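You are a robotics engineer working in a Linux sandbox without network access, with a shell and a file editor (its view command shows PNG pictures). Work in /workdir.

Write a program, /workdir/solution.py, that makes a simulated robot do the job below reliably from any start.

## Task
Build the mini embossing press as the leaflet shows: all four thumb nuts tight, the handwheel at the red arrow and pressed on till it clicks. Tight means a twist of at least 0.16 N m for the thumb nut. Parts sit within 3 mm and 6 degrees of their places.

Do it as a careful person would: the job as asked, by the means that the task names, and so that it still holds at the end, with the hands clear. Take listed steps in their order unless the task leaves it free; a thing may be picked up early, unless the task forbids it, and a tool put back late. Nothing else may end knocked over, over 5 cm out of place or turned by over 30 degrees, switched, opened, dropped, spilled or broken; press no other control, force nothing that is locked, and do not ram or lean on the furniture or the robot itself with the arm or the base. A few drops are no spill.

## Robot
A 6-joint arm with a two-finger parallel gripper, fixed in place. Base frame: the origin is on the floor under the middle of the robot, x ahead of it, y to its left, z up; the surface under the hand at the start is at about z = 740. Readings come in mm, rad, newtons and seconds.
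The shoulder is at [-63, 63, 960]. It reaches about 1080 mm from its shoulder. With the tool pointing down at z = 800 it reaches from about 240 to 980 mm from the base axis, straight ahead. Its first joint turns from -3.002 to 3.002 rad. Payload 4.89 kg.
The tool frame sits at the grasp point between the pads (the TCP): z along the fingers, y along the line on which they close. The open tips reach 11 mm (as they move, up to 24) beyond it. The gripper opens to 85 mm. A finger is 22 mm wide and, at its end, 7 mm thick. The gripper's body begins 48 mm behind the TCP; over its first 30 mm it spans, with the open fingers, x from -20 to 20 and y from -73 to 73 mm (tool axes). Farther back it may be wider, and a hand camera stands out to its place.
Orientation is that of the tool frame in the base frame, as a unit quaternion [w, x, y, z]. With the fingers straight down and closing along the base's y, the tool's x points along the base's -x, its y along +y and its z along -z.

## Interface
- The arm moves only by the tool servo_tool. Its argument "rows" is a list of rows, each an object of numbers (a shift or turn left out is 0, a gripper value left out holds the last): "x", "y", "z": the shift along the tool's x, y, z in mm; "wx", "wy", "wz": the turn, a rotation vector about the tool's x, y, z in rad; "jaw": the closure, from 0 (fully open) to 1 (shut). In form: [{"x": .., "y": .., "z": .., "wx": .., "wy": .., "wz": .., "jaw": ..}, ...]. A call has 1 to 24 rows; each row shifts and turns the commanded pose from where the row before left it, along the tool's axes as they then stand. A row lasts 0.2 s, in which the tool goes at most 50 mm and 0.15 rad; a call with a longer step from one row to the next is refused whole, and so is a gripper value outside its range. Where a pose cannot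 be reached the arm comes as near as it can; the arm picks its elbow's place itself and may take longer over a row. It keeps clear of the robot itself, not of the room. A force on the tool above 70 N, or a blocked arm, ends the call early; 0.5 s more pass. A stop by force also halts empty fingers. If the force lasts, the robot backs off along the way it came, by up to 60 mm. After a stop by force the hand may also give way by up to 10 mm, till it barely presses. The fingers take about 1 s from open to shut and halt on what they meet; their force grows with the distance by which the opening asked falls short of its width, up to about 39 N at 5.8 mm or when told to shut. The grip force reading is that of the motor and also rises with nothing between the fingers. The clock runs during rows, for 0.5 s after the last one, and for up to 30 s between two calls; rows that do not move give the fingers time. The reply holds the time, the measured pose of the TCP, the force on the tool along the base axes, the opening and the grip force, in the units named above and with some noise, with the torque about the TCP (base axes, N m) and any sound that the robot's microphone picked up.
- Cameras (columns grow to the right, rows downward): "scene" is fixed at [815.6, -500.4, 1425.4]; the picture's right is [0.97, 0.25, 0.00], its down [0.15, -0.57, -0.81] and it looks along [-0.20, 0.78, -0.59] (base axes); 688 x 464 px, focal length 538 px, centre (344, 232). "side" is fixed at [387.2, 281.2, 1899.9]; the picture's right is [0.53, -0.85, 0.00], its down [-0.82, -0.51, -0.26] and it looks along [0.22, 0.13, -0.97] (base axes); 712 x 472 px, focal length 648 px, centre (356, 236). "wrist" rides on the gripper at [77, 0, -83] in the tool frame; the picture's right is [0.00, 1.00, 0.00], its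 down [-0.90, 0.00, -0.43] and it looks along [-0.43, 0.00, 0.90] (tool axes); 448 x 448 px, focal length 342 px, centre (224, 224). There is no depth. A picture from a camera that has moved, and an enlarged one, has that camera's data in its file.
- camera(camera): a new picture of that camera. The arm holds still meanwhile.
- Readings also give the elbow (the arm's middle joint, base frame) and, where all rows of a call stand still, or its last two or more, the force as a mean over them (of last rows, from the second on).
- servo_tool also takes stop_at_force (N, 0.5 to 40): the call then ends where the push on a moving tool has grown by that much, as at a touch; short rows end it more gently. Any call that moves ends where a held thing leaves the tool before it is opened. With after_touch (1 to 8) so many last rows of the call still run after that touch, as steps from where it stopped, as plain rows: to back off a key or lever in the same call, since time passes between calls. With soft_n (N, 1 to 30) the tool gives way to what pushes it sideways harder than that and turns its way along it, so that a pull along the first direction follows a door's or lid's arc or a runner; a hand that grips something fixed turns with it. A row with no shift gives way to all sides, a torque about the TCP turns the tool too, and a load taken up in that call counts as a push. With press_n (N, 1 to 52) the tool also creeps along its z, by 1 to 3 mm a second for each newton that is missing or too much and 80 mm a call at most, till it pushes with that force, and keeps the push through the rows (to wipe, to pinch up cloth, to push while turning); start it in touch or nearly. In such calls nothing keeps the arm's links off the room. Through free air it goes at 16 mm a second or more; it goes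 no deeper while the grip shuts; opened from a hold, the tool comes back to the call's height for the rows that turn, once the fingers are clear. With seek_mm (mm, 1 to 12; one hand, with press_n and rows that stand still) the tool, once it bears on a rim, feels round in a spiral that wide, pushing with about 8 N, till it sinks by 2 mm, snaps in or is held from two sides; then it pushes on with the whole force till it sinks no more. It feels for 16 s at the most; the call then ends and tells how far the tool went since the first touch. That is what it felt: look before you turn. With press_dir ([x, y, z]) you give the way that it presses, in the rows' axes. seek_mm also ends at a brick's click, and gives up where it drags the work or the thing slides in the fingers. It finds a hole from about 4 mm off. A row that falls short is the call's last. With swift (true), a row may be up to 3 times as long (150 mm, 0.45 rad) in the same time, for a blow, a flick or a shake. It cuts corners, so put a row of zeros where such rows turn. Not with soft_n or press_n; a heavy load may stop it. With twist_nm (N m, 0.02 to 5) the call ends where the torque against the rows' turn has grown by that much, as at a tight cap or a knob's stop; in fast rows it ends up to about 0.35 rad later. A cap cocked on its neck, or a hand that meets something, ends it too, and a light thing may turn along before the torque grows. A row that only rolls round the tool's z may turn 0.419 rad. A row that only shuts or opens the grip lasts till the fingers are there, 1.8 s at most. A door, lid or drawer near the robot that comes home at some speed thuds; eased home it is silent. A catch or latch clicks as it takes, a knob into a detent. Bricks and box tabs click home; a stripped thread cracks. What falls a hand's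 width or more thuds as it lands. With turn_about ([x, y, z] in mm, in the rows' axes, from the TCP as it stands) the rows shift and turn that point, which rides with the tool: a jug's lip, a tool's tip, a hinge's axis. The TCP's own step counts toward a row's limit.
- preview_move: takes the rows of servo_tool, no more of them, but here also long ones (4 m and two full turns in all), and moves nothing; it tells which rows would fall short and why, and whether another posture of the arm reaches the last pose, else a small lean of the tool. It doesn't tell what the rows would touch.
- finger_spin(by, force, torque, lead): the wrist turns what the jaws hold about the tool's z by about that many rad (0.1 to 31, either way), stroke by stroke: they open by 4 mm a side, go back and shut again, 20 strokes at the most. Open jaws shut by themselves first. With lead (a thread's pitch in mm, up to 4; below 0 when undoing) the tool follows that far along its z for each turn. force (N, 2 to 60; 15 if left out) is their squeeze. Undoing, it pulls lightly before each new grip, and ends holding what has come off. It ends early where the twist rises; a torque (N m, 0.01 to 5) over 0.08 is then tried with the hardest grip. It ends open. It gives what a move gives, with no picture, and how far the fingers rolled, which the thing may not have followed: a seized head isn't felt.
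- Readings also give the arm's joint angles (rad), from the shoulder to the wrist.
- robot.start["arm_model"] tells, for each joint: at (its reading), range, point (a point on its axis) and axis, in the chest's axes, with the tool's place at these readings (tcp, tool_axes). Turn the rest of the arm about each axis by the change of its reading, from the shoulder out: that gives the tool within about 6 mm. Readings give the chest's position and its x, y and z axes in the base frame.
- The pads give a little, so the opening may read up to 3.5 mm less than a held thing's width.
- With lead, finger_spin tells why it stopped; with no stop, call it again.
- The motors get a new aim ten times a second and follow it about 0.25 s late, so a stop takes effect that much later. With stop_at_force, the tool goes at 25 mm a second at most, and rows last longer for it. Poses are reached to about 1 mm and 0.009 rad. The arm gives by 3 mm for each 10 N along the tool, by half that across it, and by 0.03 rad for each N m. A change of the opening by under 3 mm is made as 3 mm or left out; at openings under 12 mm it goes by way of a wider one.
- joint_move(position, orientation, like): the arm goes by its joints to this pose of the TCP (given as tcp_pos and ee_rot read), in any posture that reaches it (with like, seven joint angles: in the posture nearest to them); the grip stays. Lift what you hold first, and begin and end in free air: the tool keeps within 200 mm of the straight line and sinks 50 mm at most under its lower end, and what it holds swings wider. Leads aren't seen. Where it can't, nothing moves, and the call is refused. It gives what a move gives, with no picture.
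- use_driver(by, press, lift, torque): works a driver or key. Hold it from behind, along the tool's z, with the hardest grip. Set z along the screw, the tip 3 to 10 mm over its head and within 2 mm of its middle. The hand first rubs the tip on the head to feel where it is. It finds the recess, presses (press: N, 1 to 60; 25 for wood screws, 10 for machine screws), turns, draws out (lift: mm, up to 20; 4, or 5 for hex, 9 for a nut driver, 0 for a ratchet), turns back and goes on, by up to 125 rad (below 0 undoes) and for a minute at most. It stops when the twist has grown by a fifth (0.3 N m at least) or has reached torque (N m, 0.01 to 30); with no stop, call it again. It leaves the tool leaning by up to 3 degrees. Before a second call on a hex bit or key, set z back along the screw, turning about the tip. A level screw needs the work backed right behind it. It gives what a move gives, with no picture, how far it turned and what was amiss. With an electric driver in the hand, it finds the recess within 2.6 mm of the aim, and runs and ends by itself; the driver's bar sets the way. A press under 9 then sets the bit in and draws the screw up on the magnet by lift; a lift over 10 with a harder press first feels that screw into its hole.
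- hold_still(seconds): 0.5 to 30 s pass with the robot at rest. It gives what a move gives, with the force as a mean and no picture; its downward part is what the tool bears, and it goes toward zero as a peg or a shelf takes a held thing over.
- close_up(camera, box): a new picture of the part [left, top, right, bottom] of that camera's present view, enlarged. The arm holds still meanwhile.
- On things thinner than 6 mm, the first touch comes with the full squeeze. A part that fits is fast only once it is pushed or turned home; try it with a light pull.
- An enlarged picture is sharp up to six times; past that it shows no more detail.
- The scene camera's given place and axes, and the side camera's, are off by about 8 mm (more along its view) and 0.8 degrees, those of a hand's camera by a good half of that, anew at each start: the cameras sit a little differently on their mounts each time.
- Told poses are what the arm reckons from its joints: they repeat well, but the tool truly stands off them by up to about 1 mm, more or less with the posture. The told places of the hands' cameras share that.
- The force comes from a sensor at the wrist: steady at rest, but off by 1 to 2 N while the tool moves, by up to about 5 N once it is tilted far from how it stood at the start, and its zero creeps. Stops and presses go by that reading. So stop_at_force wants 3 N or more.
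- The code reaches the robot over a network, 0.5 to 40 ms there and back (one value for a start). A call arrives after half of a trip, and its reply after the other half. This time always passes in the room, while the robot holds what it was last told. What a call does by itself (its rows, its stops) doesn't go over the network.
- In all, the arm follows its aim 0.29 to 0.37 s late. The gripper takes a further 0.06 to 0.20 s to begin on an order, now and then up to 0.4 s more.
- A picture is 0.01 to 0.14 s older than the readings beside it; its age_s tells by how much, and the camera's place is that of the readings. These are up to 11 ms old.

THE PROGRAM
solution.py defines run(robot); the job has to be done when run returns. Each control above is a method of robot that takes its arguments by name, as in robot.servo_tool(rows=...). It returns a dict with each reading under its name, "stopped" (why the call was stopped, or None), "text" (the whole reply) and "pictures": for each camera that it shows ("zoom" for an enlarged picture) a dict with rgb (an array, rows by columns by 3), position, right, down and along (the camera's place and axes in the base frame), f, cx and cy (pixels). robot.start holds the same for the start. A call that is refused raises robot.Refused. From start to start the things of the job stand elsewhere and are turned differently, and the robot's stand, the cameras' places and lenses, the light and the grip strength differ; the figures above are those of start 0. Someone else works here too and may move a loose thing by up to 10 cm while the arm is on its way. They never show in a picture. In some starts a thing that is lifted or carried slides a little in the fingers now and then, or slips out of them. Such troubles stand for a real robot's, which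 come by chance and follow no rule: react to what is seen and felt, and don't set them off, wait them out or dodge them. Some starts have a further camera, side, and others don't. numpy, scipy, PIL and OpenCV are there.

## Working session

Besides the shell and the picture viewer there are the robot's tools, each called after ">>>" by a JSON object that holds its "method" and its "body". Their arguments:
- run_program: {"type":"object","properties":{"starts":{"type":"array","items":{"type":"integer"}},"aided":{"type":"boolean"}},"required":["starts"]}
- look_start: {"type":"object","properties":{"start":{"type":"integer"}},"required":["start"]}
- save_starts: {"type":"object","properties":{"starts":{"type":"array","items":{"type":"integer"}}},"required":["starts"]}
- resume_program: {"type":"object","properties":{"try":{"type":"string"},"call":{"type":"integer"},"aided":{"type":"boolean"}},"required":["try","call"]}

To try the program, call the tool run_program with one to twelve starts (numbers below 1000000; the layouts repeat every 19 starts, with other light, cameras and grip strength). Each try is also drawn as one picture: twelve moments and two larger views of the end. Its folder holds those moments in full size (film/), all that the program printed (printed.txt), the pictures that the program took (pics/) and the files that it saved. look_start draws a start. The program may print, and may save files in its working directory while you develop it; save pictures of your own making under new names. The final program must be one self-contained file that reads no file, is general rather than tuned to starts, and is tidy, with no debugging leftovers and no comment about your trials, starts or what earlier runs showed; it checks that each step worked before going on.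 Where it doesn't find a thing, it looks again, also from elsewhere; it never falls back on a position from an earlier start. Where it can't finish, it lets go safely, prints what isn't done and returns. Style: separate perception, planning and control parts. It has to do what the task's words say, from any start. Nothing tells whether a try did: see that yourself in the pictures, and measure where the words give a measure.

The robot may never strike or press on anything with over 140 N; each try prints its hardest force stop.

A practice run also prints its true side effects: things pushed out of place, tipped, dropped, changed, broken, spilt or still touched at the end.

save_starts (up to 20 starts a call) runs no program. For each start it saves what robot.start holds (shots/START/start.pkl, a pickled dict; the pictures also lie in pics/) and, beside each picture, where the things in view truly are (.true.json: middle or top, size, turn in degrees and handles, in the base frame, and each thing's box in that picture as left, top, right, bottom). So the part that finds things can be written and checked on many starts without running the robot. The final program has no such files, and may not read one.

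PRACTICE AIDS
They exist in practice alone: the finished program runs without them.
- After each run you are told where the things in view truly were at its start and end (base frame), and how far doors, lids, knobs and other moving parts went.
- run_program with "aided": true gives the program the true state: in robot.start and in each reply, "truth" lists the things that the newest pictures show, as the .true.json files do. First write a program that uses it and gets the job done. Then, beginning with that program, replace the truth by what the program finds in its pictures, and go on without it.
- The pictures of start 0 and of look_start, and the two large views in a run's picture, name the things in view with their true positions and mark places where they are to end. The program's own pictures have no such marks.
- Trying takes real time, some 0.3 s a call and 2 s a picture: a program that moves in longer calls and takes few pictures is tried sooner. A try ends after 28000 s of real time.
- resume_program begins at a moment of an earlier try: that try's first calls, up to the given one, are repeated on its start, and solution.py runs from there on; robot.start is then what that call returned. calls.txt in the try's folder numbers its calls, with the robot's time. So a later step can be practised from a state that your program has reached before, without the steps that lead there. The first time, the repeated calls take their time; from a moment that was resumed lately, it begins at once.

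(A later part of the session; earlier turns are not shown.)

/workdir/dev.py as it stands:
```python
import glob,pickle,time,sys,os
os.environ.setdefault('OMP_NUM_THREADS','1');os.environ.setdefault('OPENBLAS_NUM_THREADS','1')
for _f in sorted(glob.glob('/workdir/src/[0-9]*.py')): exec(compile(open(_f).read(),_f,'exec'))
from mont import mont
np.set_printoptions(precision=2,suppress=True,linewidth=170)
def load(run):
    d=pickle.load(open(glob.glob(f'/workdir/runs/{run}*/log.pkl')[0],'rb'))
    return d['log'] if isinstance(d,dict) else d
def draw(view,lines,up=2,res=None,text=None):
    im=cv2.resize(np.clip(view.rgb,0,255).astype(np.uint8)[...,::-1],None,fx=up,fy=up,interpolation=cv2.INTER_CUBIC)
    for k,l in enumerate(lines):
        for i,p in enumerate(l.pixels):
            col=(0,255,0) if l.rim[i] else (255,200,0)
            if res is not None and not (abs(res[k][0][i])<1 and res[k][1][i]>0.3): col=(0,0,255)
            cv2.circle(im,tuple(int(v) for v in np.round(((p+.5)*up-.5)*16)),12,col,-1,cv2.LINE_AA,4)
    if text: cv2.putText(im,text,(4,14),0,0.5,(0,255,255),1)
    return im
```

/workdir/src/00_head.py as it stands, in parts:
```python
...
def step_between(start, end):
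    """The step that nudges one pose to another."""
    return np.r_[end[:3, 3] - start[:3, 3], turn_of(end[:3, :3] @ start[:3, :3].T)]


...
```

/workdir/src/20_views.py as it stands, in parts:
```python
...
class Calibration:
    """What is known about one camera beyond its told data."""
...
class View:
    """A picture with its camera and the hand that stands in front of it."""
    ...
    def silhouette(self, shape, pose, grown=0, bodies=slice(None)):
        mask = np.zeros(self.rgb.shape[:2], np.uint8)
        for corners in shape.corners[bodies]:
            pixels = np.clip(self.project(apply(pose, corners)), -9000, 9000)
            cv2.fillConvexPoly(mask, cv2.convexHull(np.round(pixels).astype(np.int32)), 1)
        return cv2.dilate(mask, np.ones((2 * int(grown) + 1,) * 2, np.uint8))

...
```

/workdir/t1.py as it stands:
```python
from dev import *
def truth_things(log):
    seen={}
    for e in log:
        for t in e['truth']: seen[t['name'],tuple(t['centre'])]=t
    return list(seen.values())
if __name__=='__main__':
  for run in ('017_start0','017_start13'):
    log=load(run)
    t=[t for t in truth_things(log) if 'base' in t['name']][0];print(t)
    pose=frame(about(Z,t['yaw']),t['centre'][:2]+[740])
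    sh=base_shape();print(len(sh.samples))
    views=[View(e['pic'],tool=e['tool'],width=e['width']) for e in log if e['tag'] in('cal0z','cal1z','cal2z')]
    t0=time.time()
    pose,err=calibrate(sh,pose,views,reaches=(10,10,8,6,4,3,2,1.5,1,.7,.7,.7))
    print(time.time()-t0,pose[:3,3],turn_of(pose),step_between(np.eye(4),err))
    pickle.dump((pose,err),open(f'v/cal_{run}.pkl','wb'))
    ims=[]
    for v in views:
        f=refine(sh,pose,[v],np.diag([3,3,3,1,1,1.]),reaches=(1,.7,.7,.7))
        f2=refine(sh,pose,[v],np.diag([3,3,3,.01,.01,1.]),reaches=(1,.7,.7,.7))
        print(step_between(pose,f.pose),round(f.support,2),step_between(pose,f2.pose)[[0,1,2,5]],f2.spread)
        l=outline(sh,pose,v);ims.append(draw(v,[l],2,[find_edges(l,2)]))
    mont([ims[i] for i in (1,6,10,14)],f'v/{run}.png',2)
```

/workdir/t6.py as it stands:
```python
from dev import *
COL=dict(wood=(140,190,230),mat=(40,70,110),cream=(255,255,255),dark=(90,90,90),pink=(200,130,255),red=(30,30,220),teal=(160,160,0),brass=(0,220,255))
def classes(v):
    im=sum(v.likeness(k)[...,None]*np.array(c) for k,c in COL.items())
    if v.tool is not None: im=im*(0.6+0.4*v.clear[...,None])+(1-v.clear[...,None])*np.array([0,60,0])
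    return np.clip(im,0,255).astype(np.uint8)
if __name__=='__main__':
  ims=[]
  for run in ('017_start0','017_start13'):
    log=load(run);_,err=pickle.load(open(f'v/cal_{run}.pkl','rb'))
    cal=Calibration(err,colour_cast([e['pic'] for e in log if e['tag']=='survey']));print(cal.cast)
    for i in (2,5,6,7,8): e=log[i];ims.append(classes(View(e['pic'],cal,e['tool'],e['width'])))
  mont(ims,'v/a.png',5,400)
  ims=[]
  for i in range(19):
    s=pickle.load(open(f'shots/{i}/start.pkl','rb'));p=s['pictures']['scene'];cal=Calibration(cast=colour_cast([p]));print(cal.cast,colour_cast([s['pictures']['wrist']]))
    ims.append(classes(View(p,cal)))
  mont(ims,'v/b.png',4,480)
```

```bash
cd /workdir; cat v/truth.txt | head -60; cat mont.py; cat showlog.py; cat pr.sh; cat dims.py
```

```text
== 0 [174.3, 517.0, 1074.6] [0.0, 0.0, 1.0, 0.0] [1.098, 0.061, 0.0, 1.682, 1.744, 1.571, 1.098] [0.1, -0.1, 959.9] ['scene', 'wrist', 'side'] [538, 342, 648] 16
    bearing cap    [463, 535, 757] -135 0 [748, 766] 
    bearing cap    [598, 632, 753] -65 7 [740, 767] 
    double bearing [325, 420, 749] -135 90 [740, 758] 
    double bearing [528, 559, 765] -45 0 [748, 782] 
    feed table     [833, 290, 779] -170 0 [748, 809] 
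    feed table     [1047, 320, 771] -102 0 [740, 801] 
    foot bearing   [486, 443, 765] -64 0 [748, 782] 
    foot bearing   [570, 516, 765] -45 0 [748, 782] 
    handle plate   [798, 170, 776] -41 0 [758, 795] 
    long drive rol [753, 36, 763] 49 90 [747, 779] 
    press base     [682, 397, 801] 69 0 [740, 861] 
    short idle rol [779, 89, 763] 49 90 [747, 779] 
    thumb nut      [353, 528, 755] -153 0 [748, 763] 
    thumb nut      [373, 571, 755] -135 0 [748, 763] 
    thumb nut      [419, 617, 755] -135 0 [748, 763] 
    thumb nut      [482, 673, 755] 48 0 [748, 763] 
== 1 [298.8, 450.1, 1067.1] [0.0, 0.001, 1.0, -0.002] [0.819, 0.017, 0.0, 1.747, 1.763, 1.574, 0.82] [-0.1, -0.0, 959.8] ['scene', 'wrist', 'side'] [573, 342, 438] 16
    bearing cap    [259, 586, 754] -113 14 [740, 768] 
    bearing cap    [475, 700, 757] -65 0 [748, 766] 
    double bearing [353, 579, 765] 50 0 [748, 782] 
    double bearing [611, 701, 761] 165 6 [740, 782] 
    feed table     [871, 358, 779] 102 0 [748, 809] 
    feed table     [1010, 289, 778] 16 13 [735, 821] 
    foot bearing   [403, 530, 765] 130 0 [748, 782] 
    foot bearing   [534, 622, 765] -45 0 [748, 782] 
    handle plate   [792, 283, 776] -45 0 [758, 795] 
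    long drive rol [738, 152, 763] 45 90 [747, 779] 
    press base     [670, 483, 801] -74 0 [740, 861] 
    short idle rol [768, 203, 763] 45 90 [747, 779] 
    thumb nut      [286, 664, 755] 15 0 [748, 763] 
    thumb nut      [348, 673, 755] 40 0 [748, 763] 
    thumb nut      [421, 728, 755] 76 0 [748, 763] 
    thumb nut      [555, 743, 747] -172 0 [740, 755] 
== 2 [477.0, 249.1, 997.5] [0.0, -0.002, 1.0, 0.0] [0.258, 0.007, 0.0, 1.944, 1.951, 1.571, 0.257] [-0.0, -0.0, 960.2] ['scene', 'wrist', 'side'] [580, 342, 648] 16
    bearing cap    [441, 576, 757] -136 0 [748, 766] 
    bearing cap    [451, 468, 757] -52 0 [748, 766] 
    double bearing [367, 356, 765] 96 0 [748, 782] 
    double bearing [528, 488, 765] -45 0 [748, 782] 
    feed table     [891, 198, 779] -45 0 [748, 809] 
    feed table     [1026, 112, 779] -172 0 [748, 809] 
    foot bearing   [492, 334, 765] 164 0 [748, 782] 
    foot bearing   [616, 469, 765] 60 0 [748, 782] 
    handle plate   [827, 106, 776] -45 0 [758, 795] 
    long drive rol [774, -25, 763] 45 90 [747, 779] 
    press base     [758, 346, 801] -119 0 [740, 861] 
    short idle rol [803, 26, 763] 45 90 [747, 779] 
    thumb nut      [328, 455, 755] -135 0 [748, 763] 
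    thumb nut      [356, 523, 755] -17 0 [748, 763] 
    thumb nut      [404, 548, 755] 103 0 [748, 763] 
    thumb nut      [557, 660, 747] 80 0 [740, 755] 
== 3 [8.2, 505.3, 1063.6] [0.0, 0.0, 1.0, 0.0] [1.407, 0.014, 0.0, 1.761, 1.775, 1.571, 1.405] [0.1, -0.1, 960.0] ['scene', 'wrist', 'side'] [461, 342, 486] 16
    bearing cap    [322, 636, 757] -151 0 [748, 766] 
    bearing cap    [323, 484, 757] -31 0 [748, 766] 
    double bearing [242, 370, 749] -118 90 [740, 758] 
    double bearing [412, 670, 762] 125 7 [740, 784] 
    feed table     [736, 265, 779] -45 0 [748, 809] 
    feed table     [1001, 309, 771] -119 0 [740, 801] 
    foot bearing   [397, 486, 765] 147 0 [748, 782] 
    foot bearing   [505, 594, 757] -130 0 [740, 774] 
import sys,cv2,numpy as np
def mont(files,out,cols=2,w=None,label=True):
    ims=[cv2.imread(f) if isinstance(f,str) else f for f in files]
    if w: ims=[cv2.resize(i,(w,int(i.shape[0]*w/i.shape[1])),interpolation=cv2.INTER_CUBIC if w>i.shape[1] else cv2.INTER_AREA) for i in ims]
    H=max(i.shape[0] for i in ims);W=max(i.shape[1] for i in ims)
    rows=(len(ims)+cols-1)//cols
    o=np.zeros((H*rows,W*cols,3),np.uint8)
    for k,i in enumerate(ims):
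        o[k//cols*H:k//cols*H+i.shape[0],k%cols*W:k%cols*W+i.shape[1]]=i
        if label and isinstance(files[k],str): cv2.putText(o,files[k].split('/')[-1][:-4],(k%cols*W+4,k//cols*H+14),0,0.45,(0,255,255),1)
    cv2.imwrite(out,o)
if __name__=='__main__':
    mont(sys.argv[4:],sys.argv[1],int(sys.argv[2]),int(sys.argv[3]) or None)
import sys,pickle,re,cv2,numpy as np
from mont import mont
log=pickle.load(open(sys.argv[1]+'/log.pkl','rb'))
if isinstance(log,dict): log=log['log']
ims=[]
for i,e in enumerate(log):
    if re.fullmatch(sys.argv[2],e['tag']):
        im=e['pic']['rgb'][...,::-1].copy(); cv2.putText(im,f"{i} {e['tag']}",(4,14),0,0.45,(0,255,255),1); ims.append(im)
if len(sys.argv)>6:
    a,b=map(int,sys.argv[6].split(':')); ims=ims[a:b]
mont(ims,sys.argv[3],int(sys.argv[4]),int(sys.argv[5]) if len(sys.argv)>5 else None)
sed -E "s/stopped in row ([0-9]+): the force[^F]*F/STOP\1 F/; s/\[\"stopped.*//" runs/$1*/printed.txt | cut -c1-${2:-190}
from dev import *
from t1 import truth_things
def solve_dims(build,groups,keys,its=4,reach=(1.5,1,.7,.7),slack=(.3,.06),sd=1.5):
    """groups: [pose,views,doubt]"""
    D0=dict(D)
    for rc in reach:
        sh=build();ds=[]
        for k in keys:
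            for h in (1e-3,-1e-3):
                D[k]+=h;s2=build();D[k]-=h
                if s2.samples.shape==sh.samples.shape: break
            ds.append((s2.samples-sh.samples)/h)
        n=len(keys);H=np.eye(n)/sd**2;b=np.array([D0[k]-D[k] for k in keys])/sd**2;sups=[]
        for g in groups:
            f=refine(sh,g[0],g[1],g[2],prior=g[3] if len(g)>3 else None,reaches=(rc,rc));g[0]=pose=f.pose;sups.append(f.support)
            Hg=np.zeros((n+6,n+6));bg=np.zeros(n+6)
            for v in g[1]:
                l=outline(sh,pose,v)
                if len(l.points)<5: continue
                sc=np.median(norm(l.gains,axis=1));r=max(rc*sc,1.5);off,cl=find_edges(l,r);noise=np.hypot(.45,.2*sc)
                w=l.weights/3*cl/(1+(off/max(noise,.45*r))**2)**2/noise**2
                S=sh.samples[l.index];dirs=(apply(inv(pose),l.points)-S[:,:3])/np.maximum(S[:,12:13],1e-9)*(S[:,12:13]>0)
                Jd=np.column_stack([((d[l.index,:3]+d[l.index,12:13]*dirs)@pose[:3,:3].T*l.gains).sum(1) for d in ds])
                Jp=l.slopes(pose[:3,3]);J=np.column_stack([Jd,Jp,Jp]);Hv=J.T@(J*w[:,None]);bv=J.T@(w*off)
                Hv[-6:,-6:]+=np.diag(np.repeat(slack,3)**-2.);K=Hv[:-6,-6:]@inv(Hv[-6:,-6:])
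                Hg+=Hv[:-6,:-6]-K@Hv[-6:,:-6];bg+=bv[:-6]-K@bv[-6:]
            Hg[-6:,-6:]+=inv(g[2]@g[2].T);K=Hg[:-6,-6:]@inv(Hg[-6:,-6:])
            H+=Hg[:-6,:-6]-K@Hg[-6:,:-6];b+=bg[:-6]-K@bg[-6:]
        C=inv(H);x=C@b
        for k,d in zip(keys,x): D[k]+=d
    print('support',np.array(sups));print(', '.join(f'{k}={D[k]:.2f}({s:.2f})' for k,s in zip(keys,np.sqrt(np.diag(C)))))
    return build()
if __name__=='__main__':
    groups=[]
    for run in ('017_start0','017_start13'):
        log=load(run);pose,err=pickle.load(open(f'v/cal_{run}.pkl','rb'))
        groups.append([pose,[View(e['pic'],err,tool=e['tool'],width=e['width']) for e in log if e['tag'] in('cal0z','cal1z','cal2z')],np.diag([3,3,3,.1,.1,1])])
    keys='bx by bz br sy sox soy six siy sz pr tr tz thz ax0 ax1 aw az'.split()
    sh=solve_dims(base_shape,groups,keys)
    for g,run in zip(groups,('017_start0','017_start13')):
        pose,err=calibrate(sh,g[0],g[1]);print(pose[:3,3],turn_of(pose),step_between(np.eye(4),err));g[0]=pose
    sh=solve_dims(base_shape,groups,keys)
    for g,run in zip(groups,('017_start0','017_start13')):
        pose,err=calibrate(sh,g[0],g[1]);print(pose[:3,3],turn_of(pose),step_between(np.eye(4),err));g[0]=pose
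        pickle.dump((pose,err),open(f'v/cal_{run}.pkl','wb'))
        print(np.array([step_between(pose,refine(sh,pose,[v],np.diag([3,3,3,1,1,1.]),reaches=(1,.7,.7,.7)).pose) for v in g[1]]))
```

```bash
cd /workdir; python t6.py
```

```text
[ 0. -0.]
[-0.08 -0.09]
[-0.01 -0.01] [0.   0.01]
[-0.02 -0.01] [-0.05 -0.02]
[0.02 0.1 ] [-0.02  0.06]
[-0.07 -0.06] [-0.07 -0.08]
[-0.02  0.02] [0.01 0.02]
[-0.07 -0.02] [-0.06 -0.02]
[-0.03  0.  ] [-0.01  0.04]
[-0.08 -0.01] [-0.06 -0.02]
[-0.05 -0.02] [-0.03 -0.03]
[-0.08 -0.09] [ 0.01 -0.06]
[-0.03 -0.02] [-0.04  0.01]
[0.01 0.04] [0. 0.]
[-0.07 -0.03] [-0.02  0.  ]
[-0.06 -0.06] [-0.07 -0.09]
[-0.02  0.02] [-0.05  0.01]
[ 0.01 -0.01] [0.03 0.04]
[0.01 0.02] [-0.04 -0.03]
[-0.06 -0.02] [-0.04 -0.03]
[-0.05 -0.03] [-0.04 -0.04]
```

View /workdir/v/b.png

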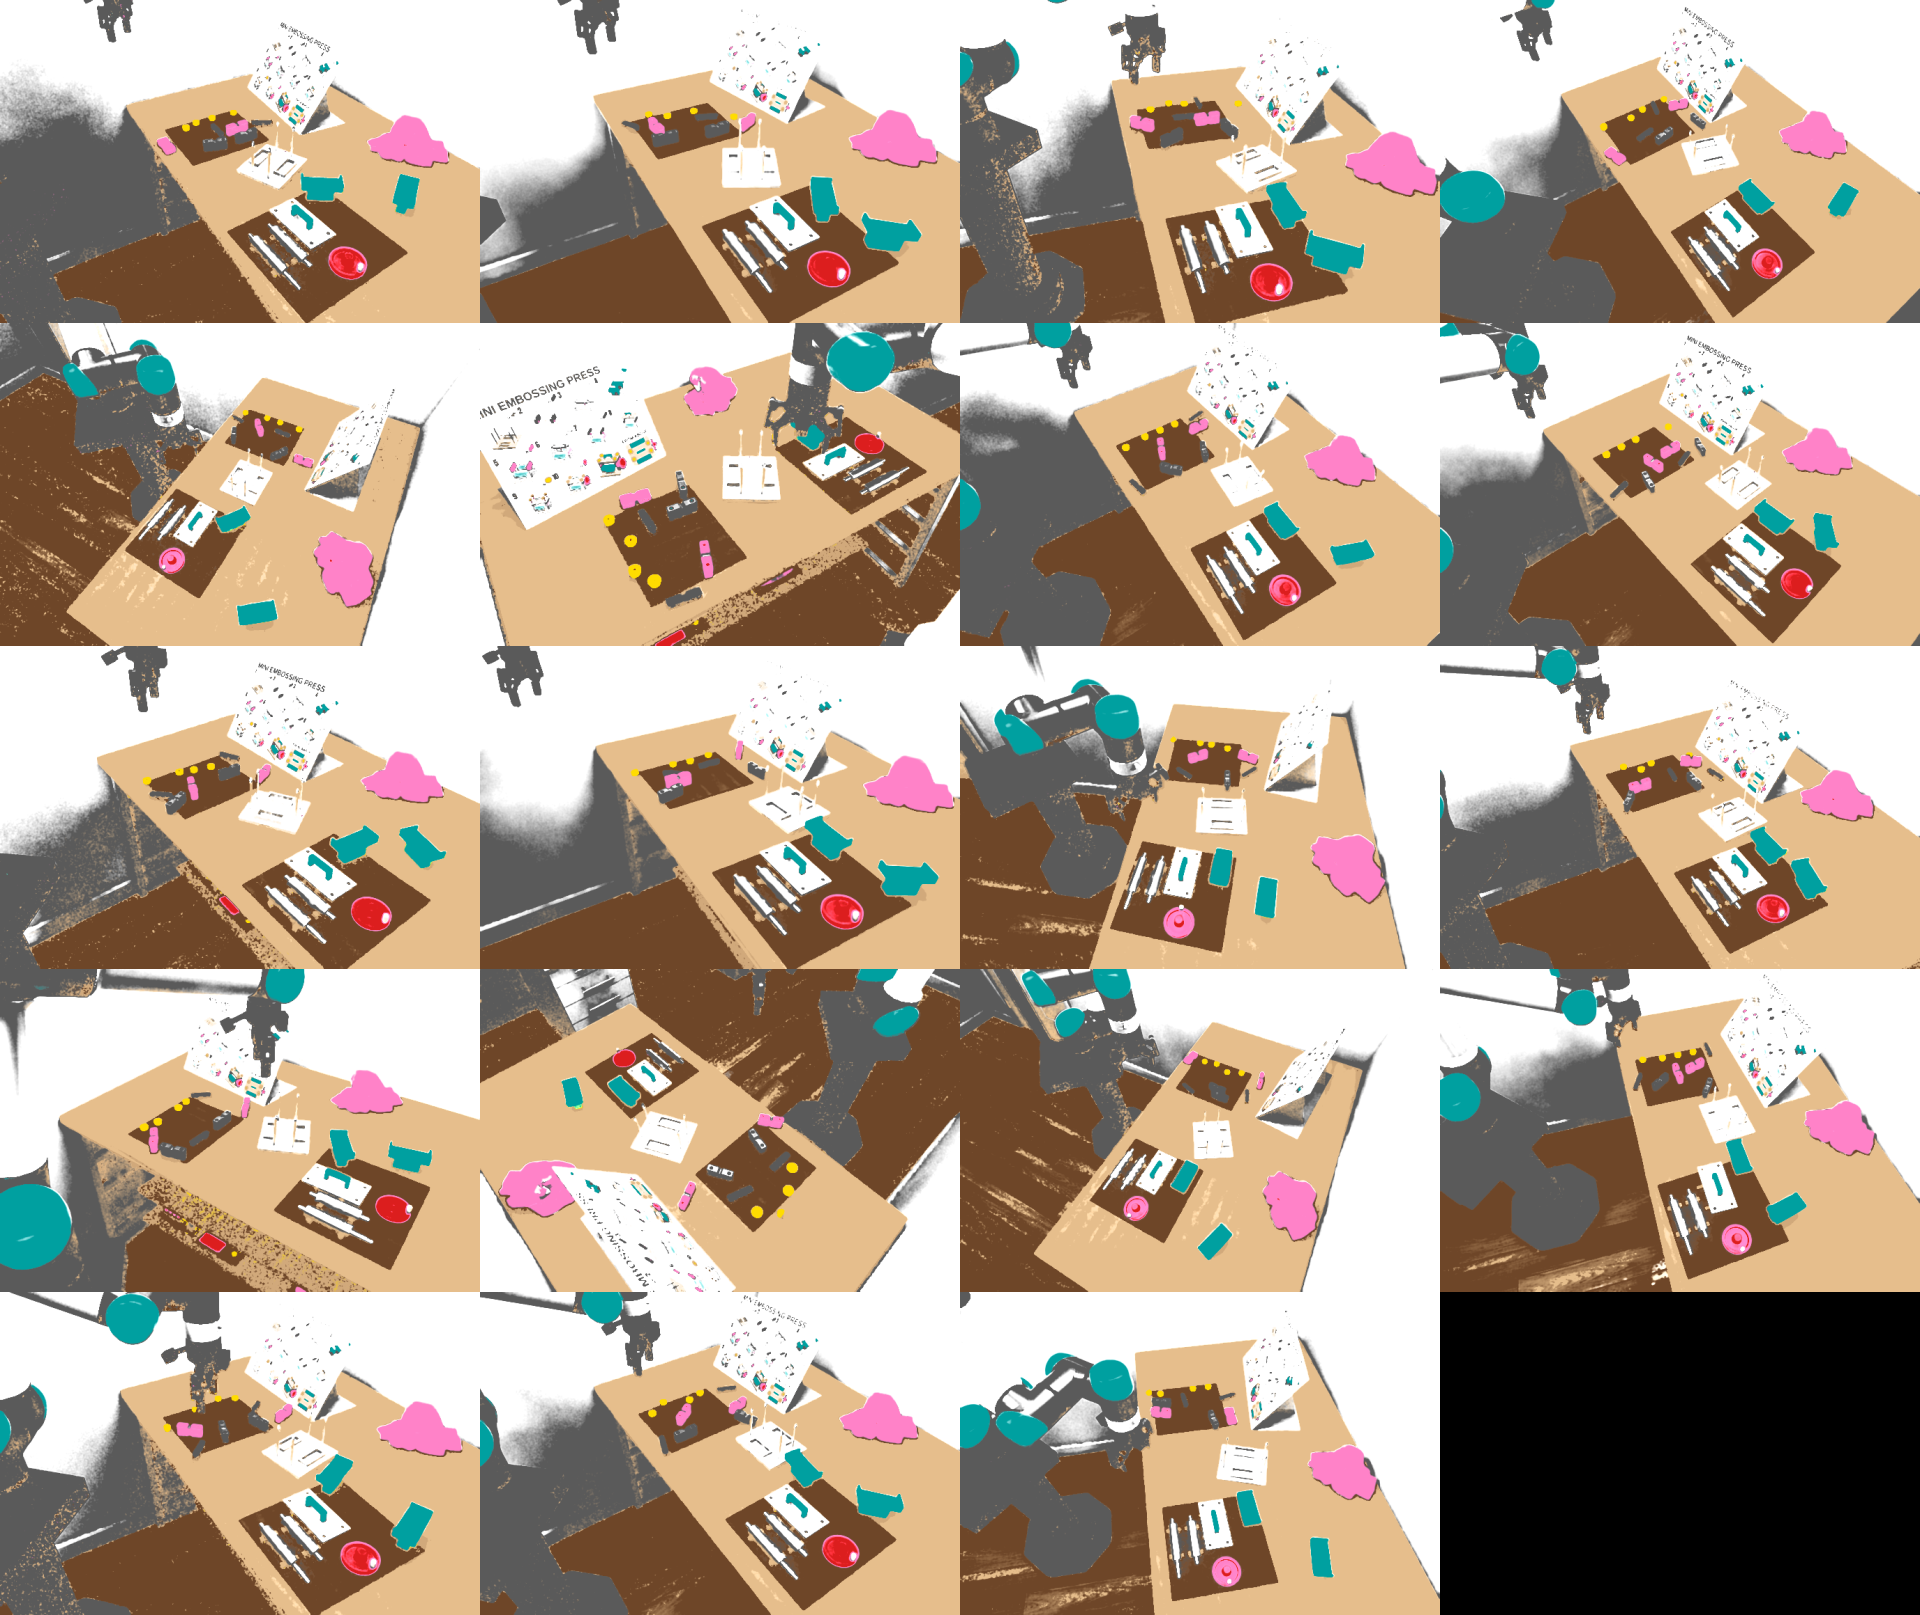

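View /workdir/v/a.png

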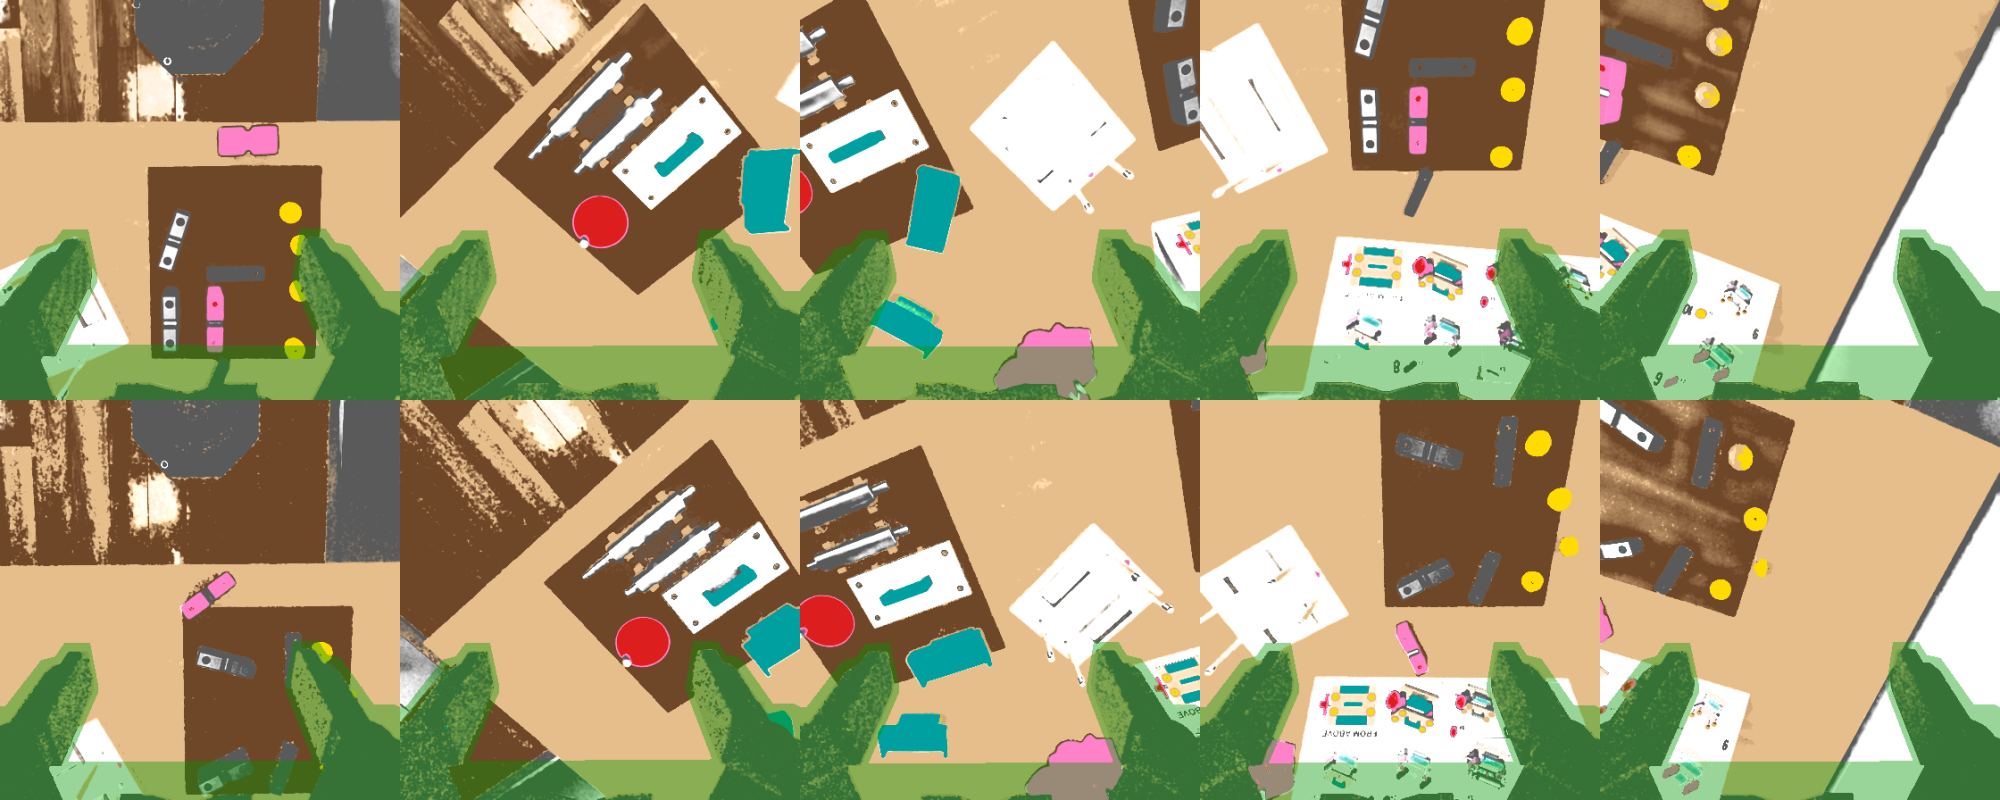

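View /workdir/start0/pics/000_scene.png

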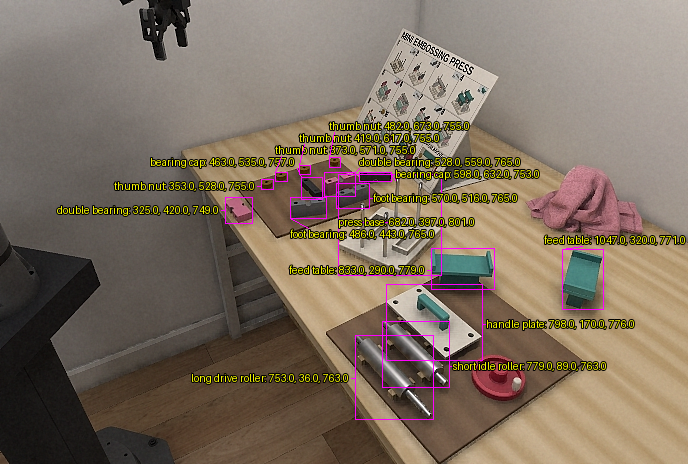

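```bash
cd /workdir; cat > t9.py <<'E'
from dev import *
log=load('017_start0');_,err=pickle.load(open('v/cal_017_start0.pkl','rb'))
e=log[6];v=View(e['pic'],Calibration(err),e['tool'],e['width'])
for k in range(9):
    m=v.silhouette(v.fingers,v.tool,0,slice(k,k+1));ys,xs=np.nonzero(m)
    print(k,(xs.min(),xs.max(),ys.min(),ys.max()) if len(xs) else None)
print(step_between(np.eye(4),err), (inv(v.tool)@v.pose)[:3,3])
for run in ('017_start0','017_start13'):
  print([(i,e['tag'],e.get('thing',{}).get('name')) for i,e in enumerate(load(run)) if e['tag']=='partz'])
E
python t9.py; sed -n 60,400p v/truth.txt | grep -E "==|base|feed|long" | cut -c1-75
```

```text
0 (np.int64(331), np.int64(418), np.int64(261), np.int64(404))
1 (np.int64(351), np.int64(444), np.int64(273), np.int64(396))
2 (np.int64(369), np.int64(447), np.int64(330), np.int64(447))
3 (np.int64(378), np.int64(447), np.int64(335), np.int64(447))
4 (np.int64(7), np.int64(103), np.int64(262), np.int64(404))
5 (np.int64(0), np.int64(83), np.int64(274), np.int64(396))
6 (np.int64(0), np.int64(60), np.int64(331), np.int64(447))
7 (np.int64(0), np.int64(40), np.int64(348), np.int64(447))
8 (np.int64(0), np.int64(447), np.int64(392), np.int64(447))
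[ 3.68  6.   -6.59 -0.26 -0.53  0.22] [ 74.49   3.86 -90.36]
[(43, 'partz', 'long drive roller'), (45, 'partz', 'long drive roller'), (47, 'partz', 'short idle roller'), (49, 'partz', 'short idle roller'), (51, 'partz', 'handle plate'), (53, 'partz', 'handle plate'), (55, 'partz', 'feed table'), (57, 'partz', 'feed table'), (59, 'partz', 'feed table'), (61, 'partz', 'feed table'), (63, 'partz', 'foot bearing'), (65, 'partz', 'foot bearing'), (67, 'partz', 'foot bearing'), (69, 'partz', 'foot bearing'), (71, 'partz', 'bearing cap'), (73, 'partz', 'bearing cap'), (75, 'partz', 'double bearing'), (77, 'partz', 'double bearing'), (79, 'partz', 'bearing cap'), (81, 'partz', 'bearing cap'), (83, 'partz', 'double bearing'), (85, 'partz', 'double bearing'), (87, 'partz', 'thumb nut'), (89, 'partz', 'thumb nut'), (91, 'partz', 'thumb nut'), (93, 'partz', 'thumb nut'), (95, 'partz', 'thumb nut'), (97, 'partz', 'thumb nut'), (99, 'partz', 'thumb nut'), (101, 'partz', 'thumb nut')]
[(43, 'partz', 'long drive roller'), (45, 'partz', 'long drive roller'), (47, 'partz', 'short idle roller'), (49, 'partz', 'short idle roller'), (51, 'partz', 'handle plate'), (53, 'partz', 'handle plate'), (55, 'partz', 'feed table'), (57, 'partz', 'feed table'), (59, 'partz', 'feed table'), (61, 'partz', 'feed table'), (63, 'partz', 'double bearing'), (65, 'partz', 'double bearing'), (67, 'partz', 'double bearing'), (69, 'partz', 'double bearing'), (71, 'partz', 'foot bearing'), (73, 'partz', 'foot bearing'), (75, 'partz', 'foot bearing'), (77, 'partz', 'foot bearing'), (79, 'partz', 'bearing cap'), (81, 'partz', 'bearing cap'), (83, 'partz', 'bearing cap'), (85, 'partz', 'bearing cap'), (87, 'partz', 'thumb nut'), (89, 'partz', 'thumb nut'), (91, 'partz', 'thumb nut'), (93, 'partz', 'thumb nut'), (95,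 'partz', 'thumb nut'), (97, 'partz', 'thumb nut'), (99, 'partz', 'thumb nut'), (101, 'partz', 'thumb nut')]
    long drive rol [620, 41, 763] 45 90 [747, 779] 
    press base     [571, 442, 801] 27 0 [740, 861] 
== 4 [520.0, 208.4, 1004.6] [0.0, 0.001, 1.0, 0.0] [0.157, 0.047, 0.0, 1.88
    feed table     [665, 328, 779] 101 0 [748, 809] 
    feed table     [965, 316, 771] 83 0 [740, 801] 
    long drive rol [572, 71, 763] 44 90 [747, 779] 
    press base     [499, 425, 801] -44 0 [740, 861] 
== 5 [398.1, 341.0, 1015.1] [0.0, -0.001, 1.0, 0.001] [0.506, -0.023, 0.0, 
    feed table     [749, 323, 779] 48 0 [748, 809] 
    feed table     [911, 333, 771] -141 0 [740, 801] 
    long drive rol [617, 110, 763] 46 90 [747, 779] 
    press base     [561, 458, 801] 12 0 [740, 861] 
== 6 [197.8, 462.9, 1053.1] [0.0, 0.0, 1.0, 0.0] [1.0, -0.042, 0.0, 1.843, 
    feed table     [849, 253, 779] -49 0 [748, 809] 
    feed table     [1051, 193, 771] -157 0 [740, 801] 
    long drive rol [716, 39, 763] 41 90 [747, 779] 
    press base     [714, 414, 801] -52 0 [740, 861] 
== 7 [147.4, 476.0, 1024.3] [0.0, -0.001, 1.0, 0.001] [1.108, -0.021, 0.0, 
    feed table     [853, 310, 779] -43 0 [748, 809] 
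    feed table     [995, 271, 775] 87 8 [737, 814] 
    long drive rol [744, 82, 763] 47 90 [747, 779] 
    press base     [759, 468, 801] 46 0 [740, 861] 
== 8 [335.6, 431.5, 1072.4] [0.0, 0.0, 1.0, 0.001] [0.737, 0.019, 0.0, 1.73
    feed table     [862, 281, 779] -143 0 [748, 809] 
    feed table     [1024, 300, 771] 115 0 [740, 801] 
    long drive rol [723, 69, 763] 44 90 [747, 779] 
    press base     [661, 443, 801] -16 0 [740, 861] 
== 9 [30.3, 546.5, 1006.3] [0.0, 0.0, 1.0, 0.0] [1.377, 0.145, 0.0, 1.77, 1
    feed table     [869, 413, 779] -45 0 [748, 809] 
    feed table     [1033, 320, 777] -157 11 [735, 819] 
    long drive rol [750, 190, 763] 45 90 [747, 779] 
    press base     [762, 565, 801] -40 0 [740, 861] 
== 10 [627.5, 128.7, 1004.9] [0.0, 0.0, 1.0, 0.0] [-0.009, 0.227, 0.0, 1.67
    feed table     [799, 269, 779] -49 0 [748, 809] 
    feed table     [944, 310, 771] -51 0 [740, 801] 
    long drive rol [667, 54, 763] 41 90 [747, 779] 
    press base     [631, 413, 801] -130 0 [740, 861] 
== 11 [333.5, 431.3, 1048.7] [0.0, -0.001, 1.0, 0.0] [0.74, 0.028, 0.0, 1.7
    feed table     [891, 340, 779] -45 0 [748, 809] 
    feed table     [1011, 246, 779] 120 0 [748, 809] 
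    long drive rol [774, 116, 763] 45 90 [747, 779] 
    press base     [764, 472, 801] -130 0 [740, 861] 
== 12 [500.8, 390.5, 1047.7] [-0.001, 0.0, 1.0, 0.0] [0.494, 0.216, 0.0, 1.
    feed table     [731, 369, 779] -101 0 [748, 809] 
    feed table     [901, 309, 771] -31 0 [740, 801] 
    long drive rol [624, 124, 763] 45 90 [747, 779] 
    press base     [607, 500, 801] 71 0 [740, 861] 
== 13 [471.1, 220.7, 1056.0] [0.0, 0.0, 1.0, 0.0] [0.202, -0.084, 0.0, 1.87
    feed table     [891, 339, 779] -45 0 [748, 809] 
    feed table     [1067, 343, 771] -65 0 [740, 801] 
    long drive rol [774, 116, 763] 45 90 [747, 779] 
    press base     [746, 488, 801] 163 0 [740, 861] 
== 14 [467.2, 208.5, 1079.0] [-0.001, 0.0, 1.0, -0.002] [0.176, -0.115, 0.0
    feed table     [750, 269, 779] -45 0 [748, 809] 
    feed table     [984, 299, 771] -64 0 [740, 801] 
    long drive rol [632, 45, 763] 45 90 [747, 779] 
    press base     [613, 419, 801] -14 0 [740, 861] 
== 15 [314.0, 447.7, 984.4] [0.0, 0.0, 1.0, 0.0] [0.791, 0.089, 0.0, 1.894,
    feed table     [794, 333, 779] -46 0 [748, 809] 
    feed table     [980, 249, 776] 58 10 [736, 816] 
    long drive rol [736, 65, 763] 49 90 [747, 779] 
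    press base     [688, 474, 801] -42 0 [740, 861] 
== 16 [461.2, 249.8, 996.4] [0.0, 0.0, 1.0, 0.0] [0.269, -0.024, 0.0, 1.977
    feed table     [772, 306, 779] -114 0 [748, 809] 
    feed table     [949, 165, 779] -114 0 [748, 809] 
    long drive rol [683, 48, 763] 44 90 [747, 779] 
    press base     [671, 423, 801] -125 0 [740, 861] 
== 17 [336.4, 382.2, 1001.7] [0.0, 0.0, 1.0, 0.0] [0.656, -0.031, 0.0, 1.96
    feed table     [803, 271, 779] -53 0 [748, 809] 
    feed table     [991, 185, 775] -1 10 [736, 815] 
    long drive rol [738, 10, 763] 45 90 [747, 779] 
    press base     [706, 397, 801] -44 0 [740, 861] 
== 18 [525.4, 195.1, 1005.5] [0.0, 0.0, 1.0, 0.0] [0.129, 0.045, 0.0, 1.883
    feed table     [820, 339, 779] -45 0 [748, 809] 
    feed table     [1068, 331, 771] 120 0 [740, 801] 
    long drive rol [703, 116, 763] 45 90 [747, 779] 
    press base     [711, 494, 801] -154 0 [740, 861] 
```

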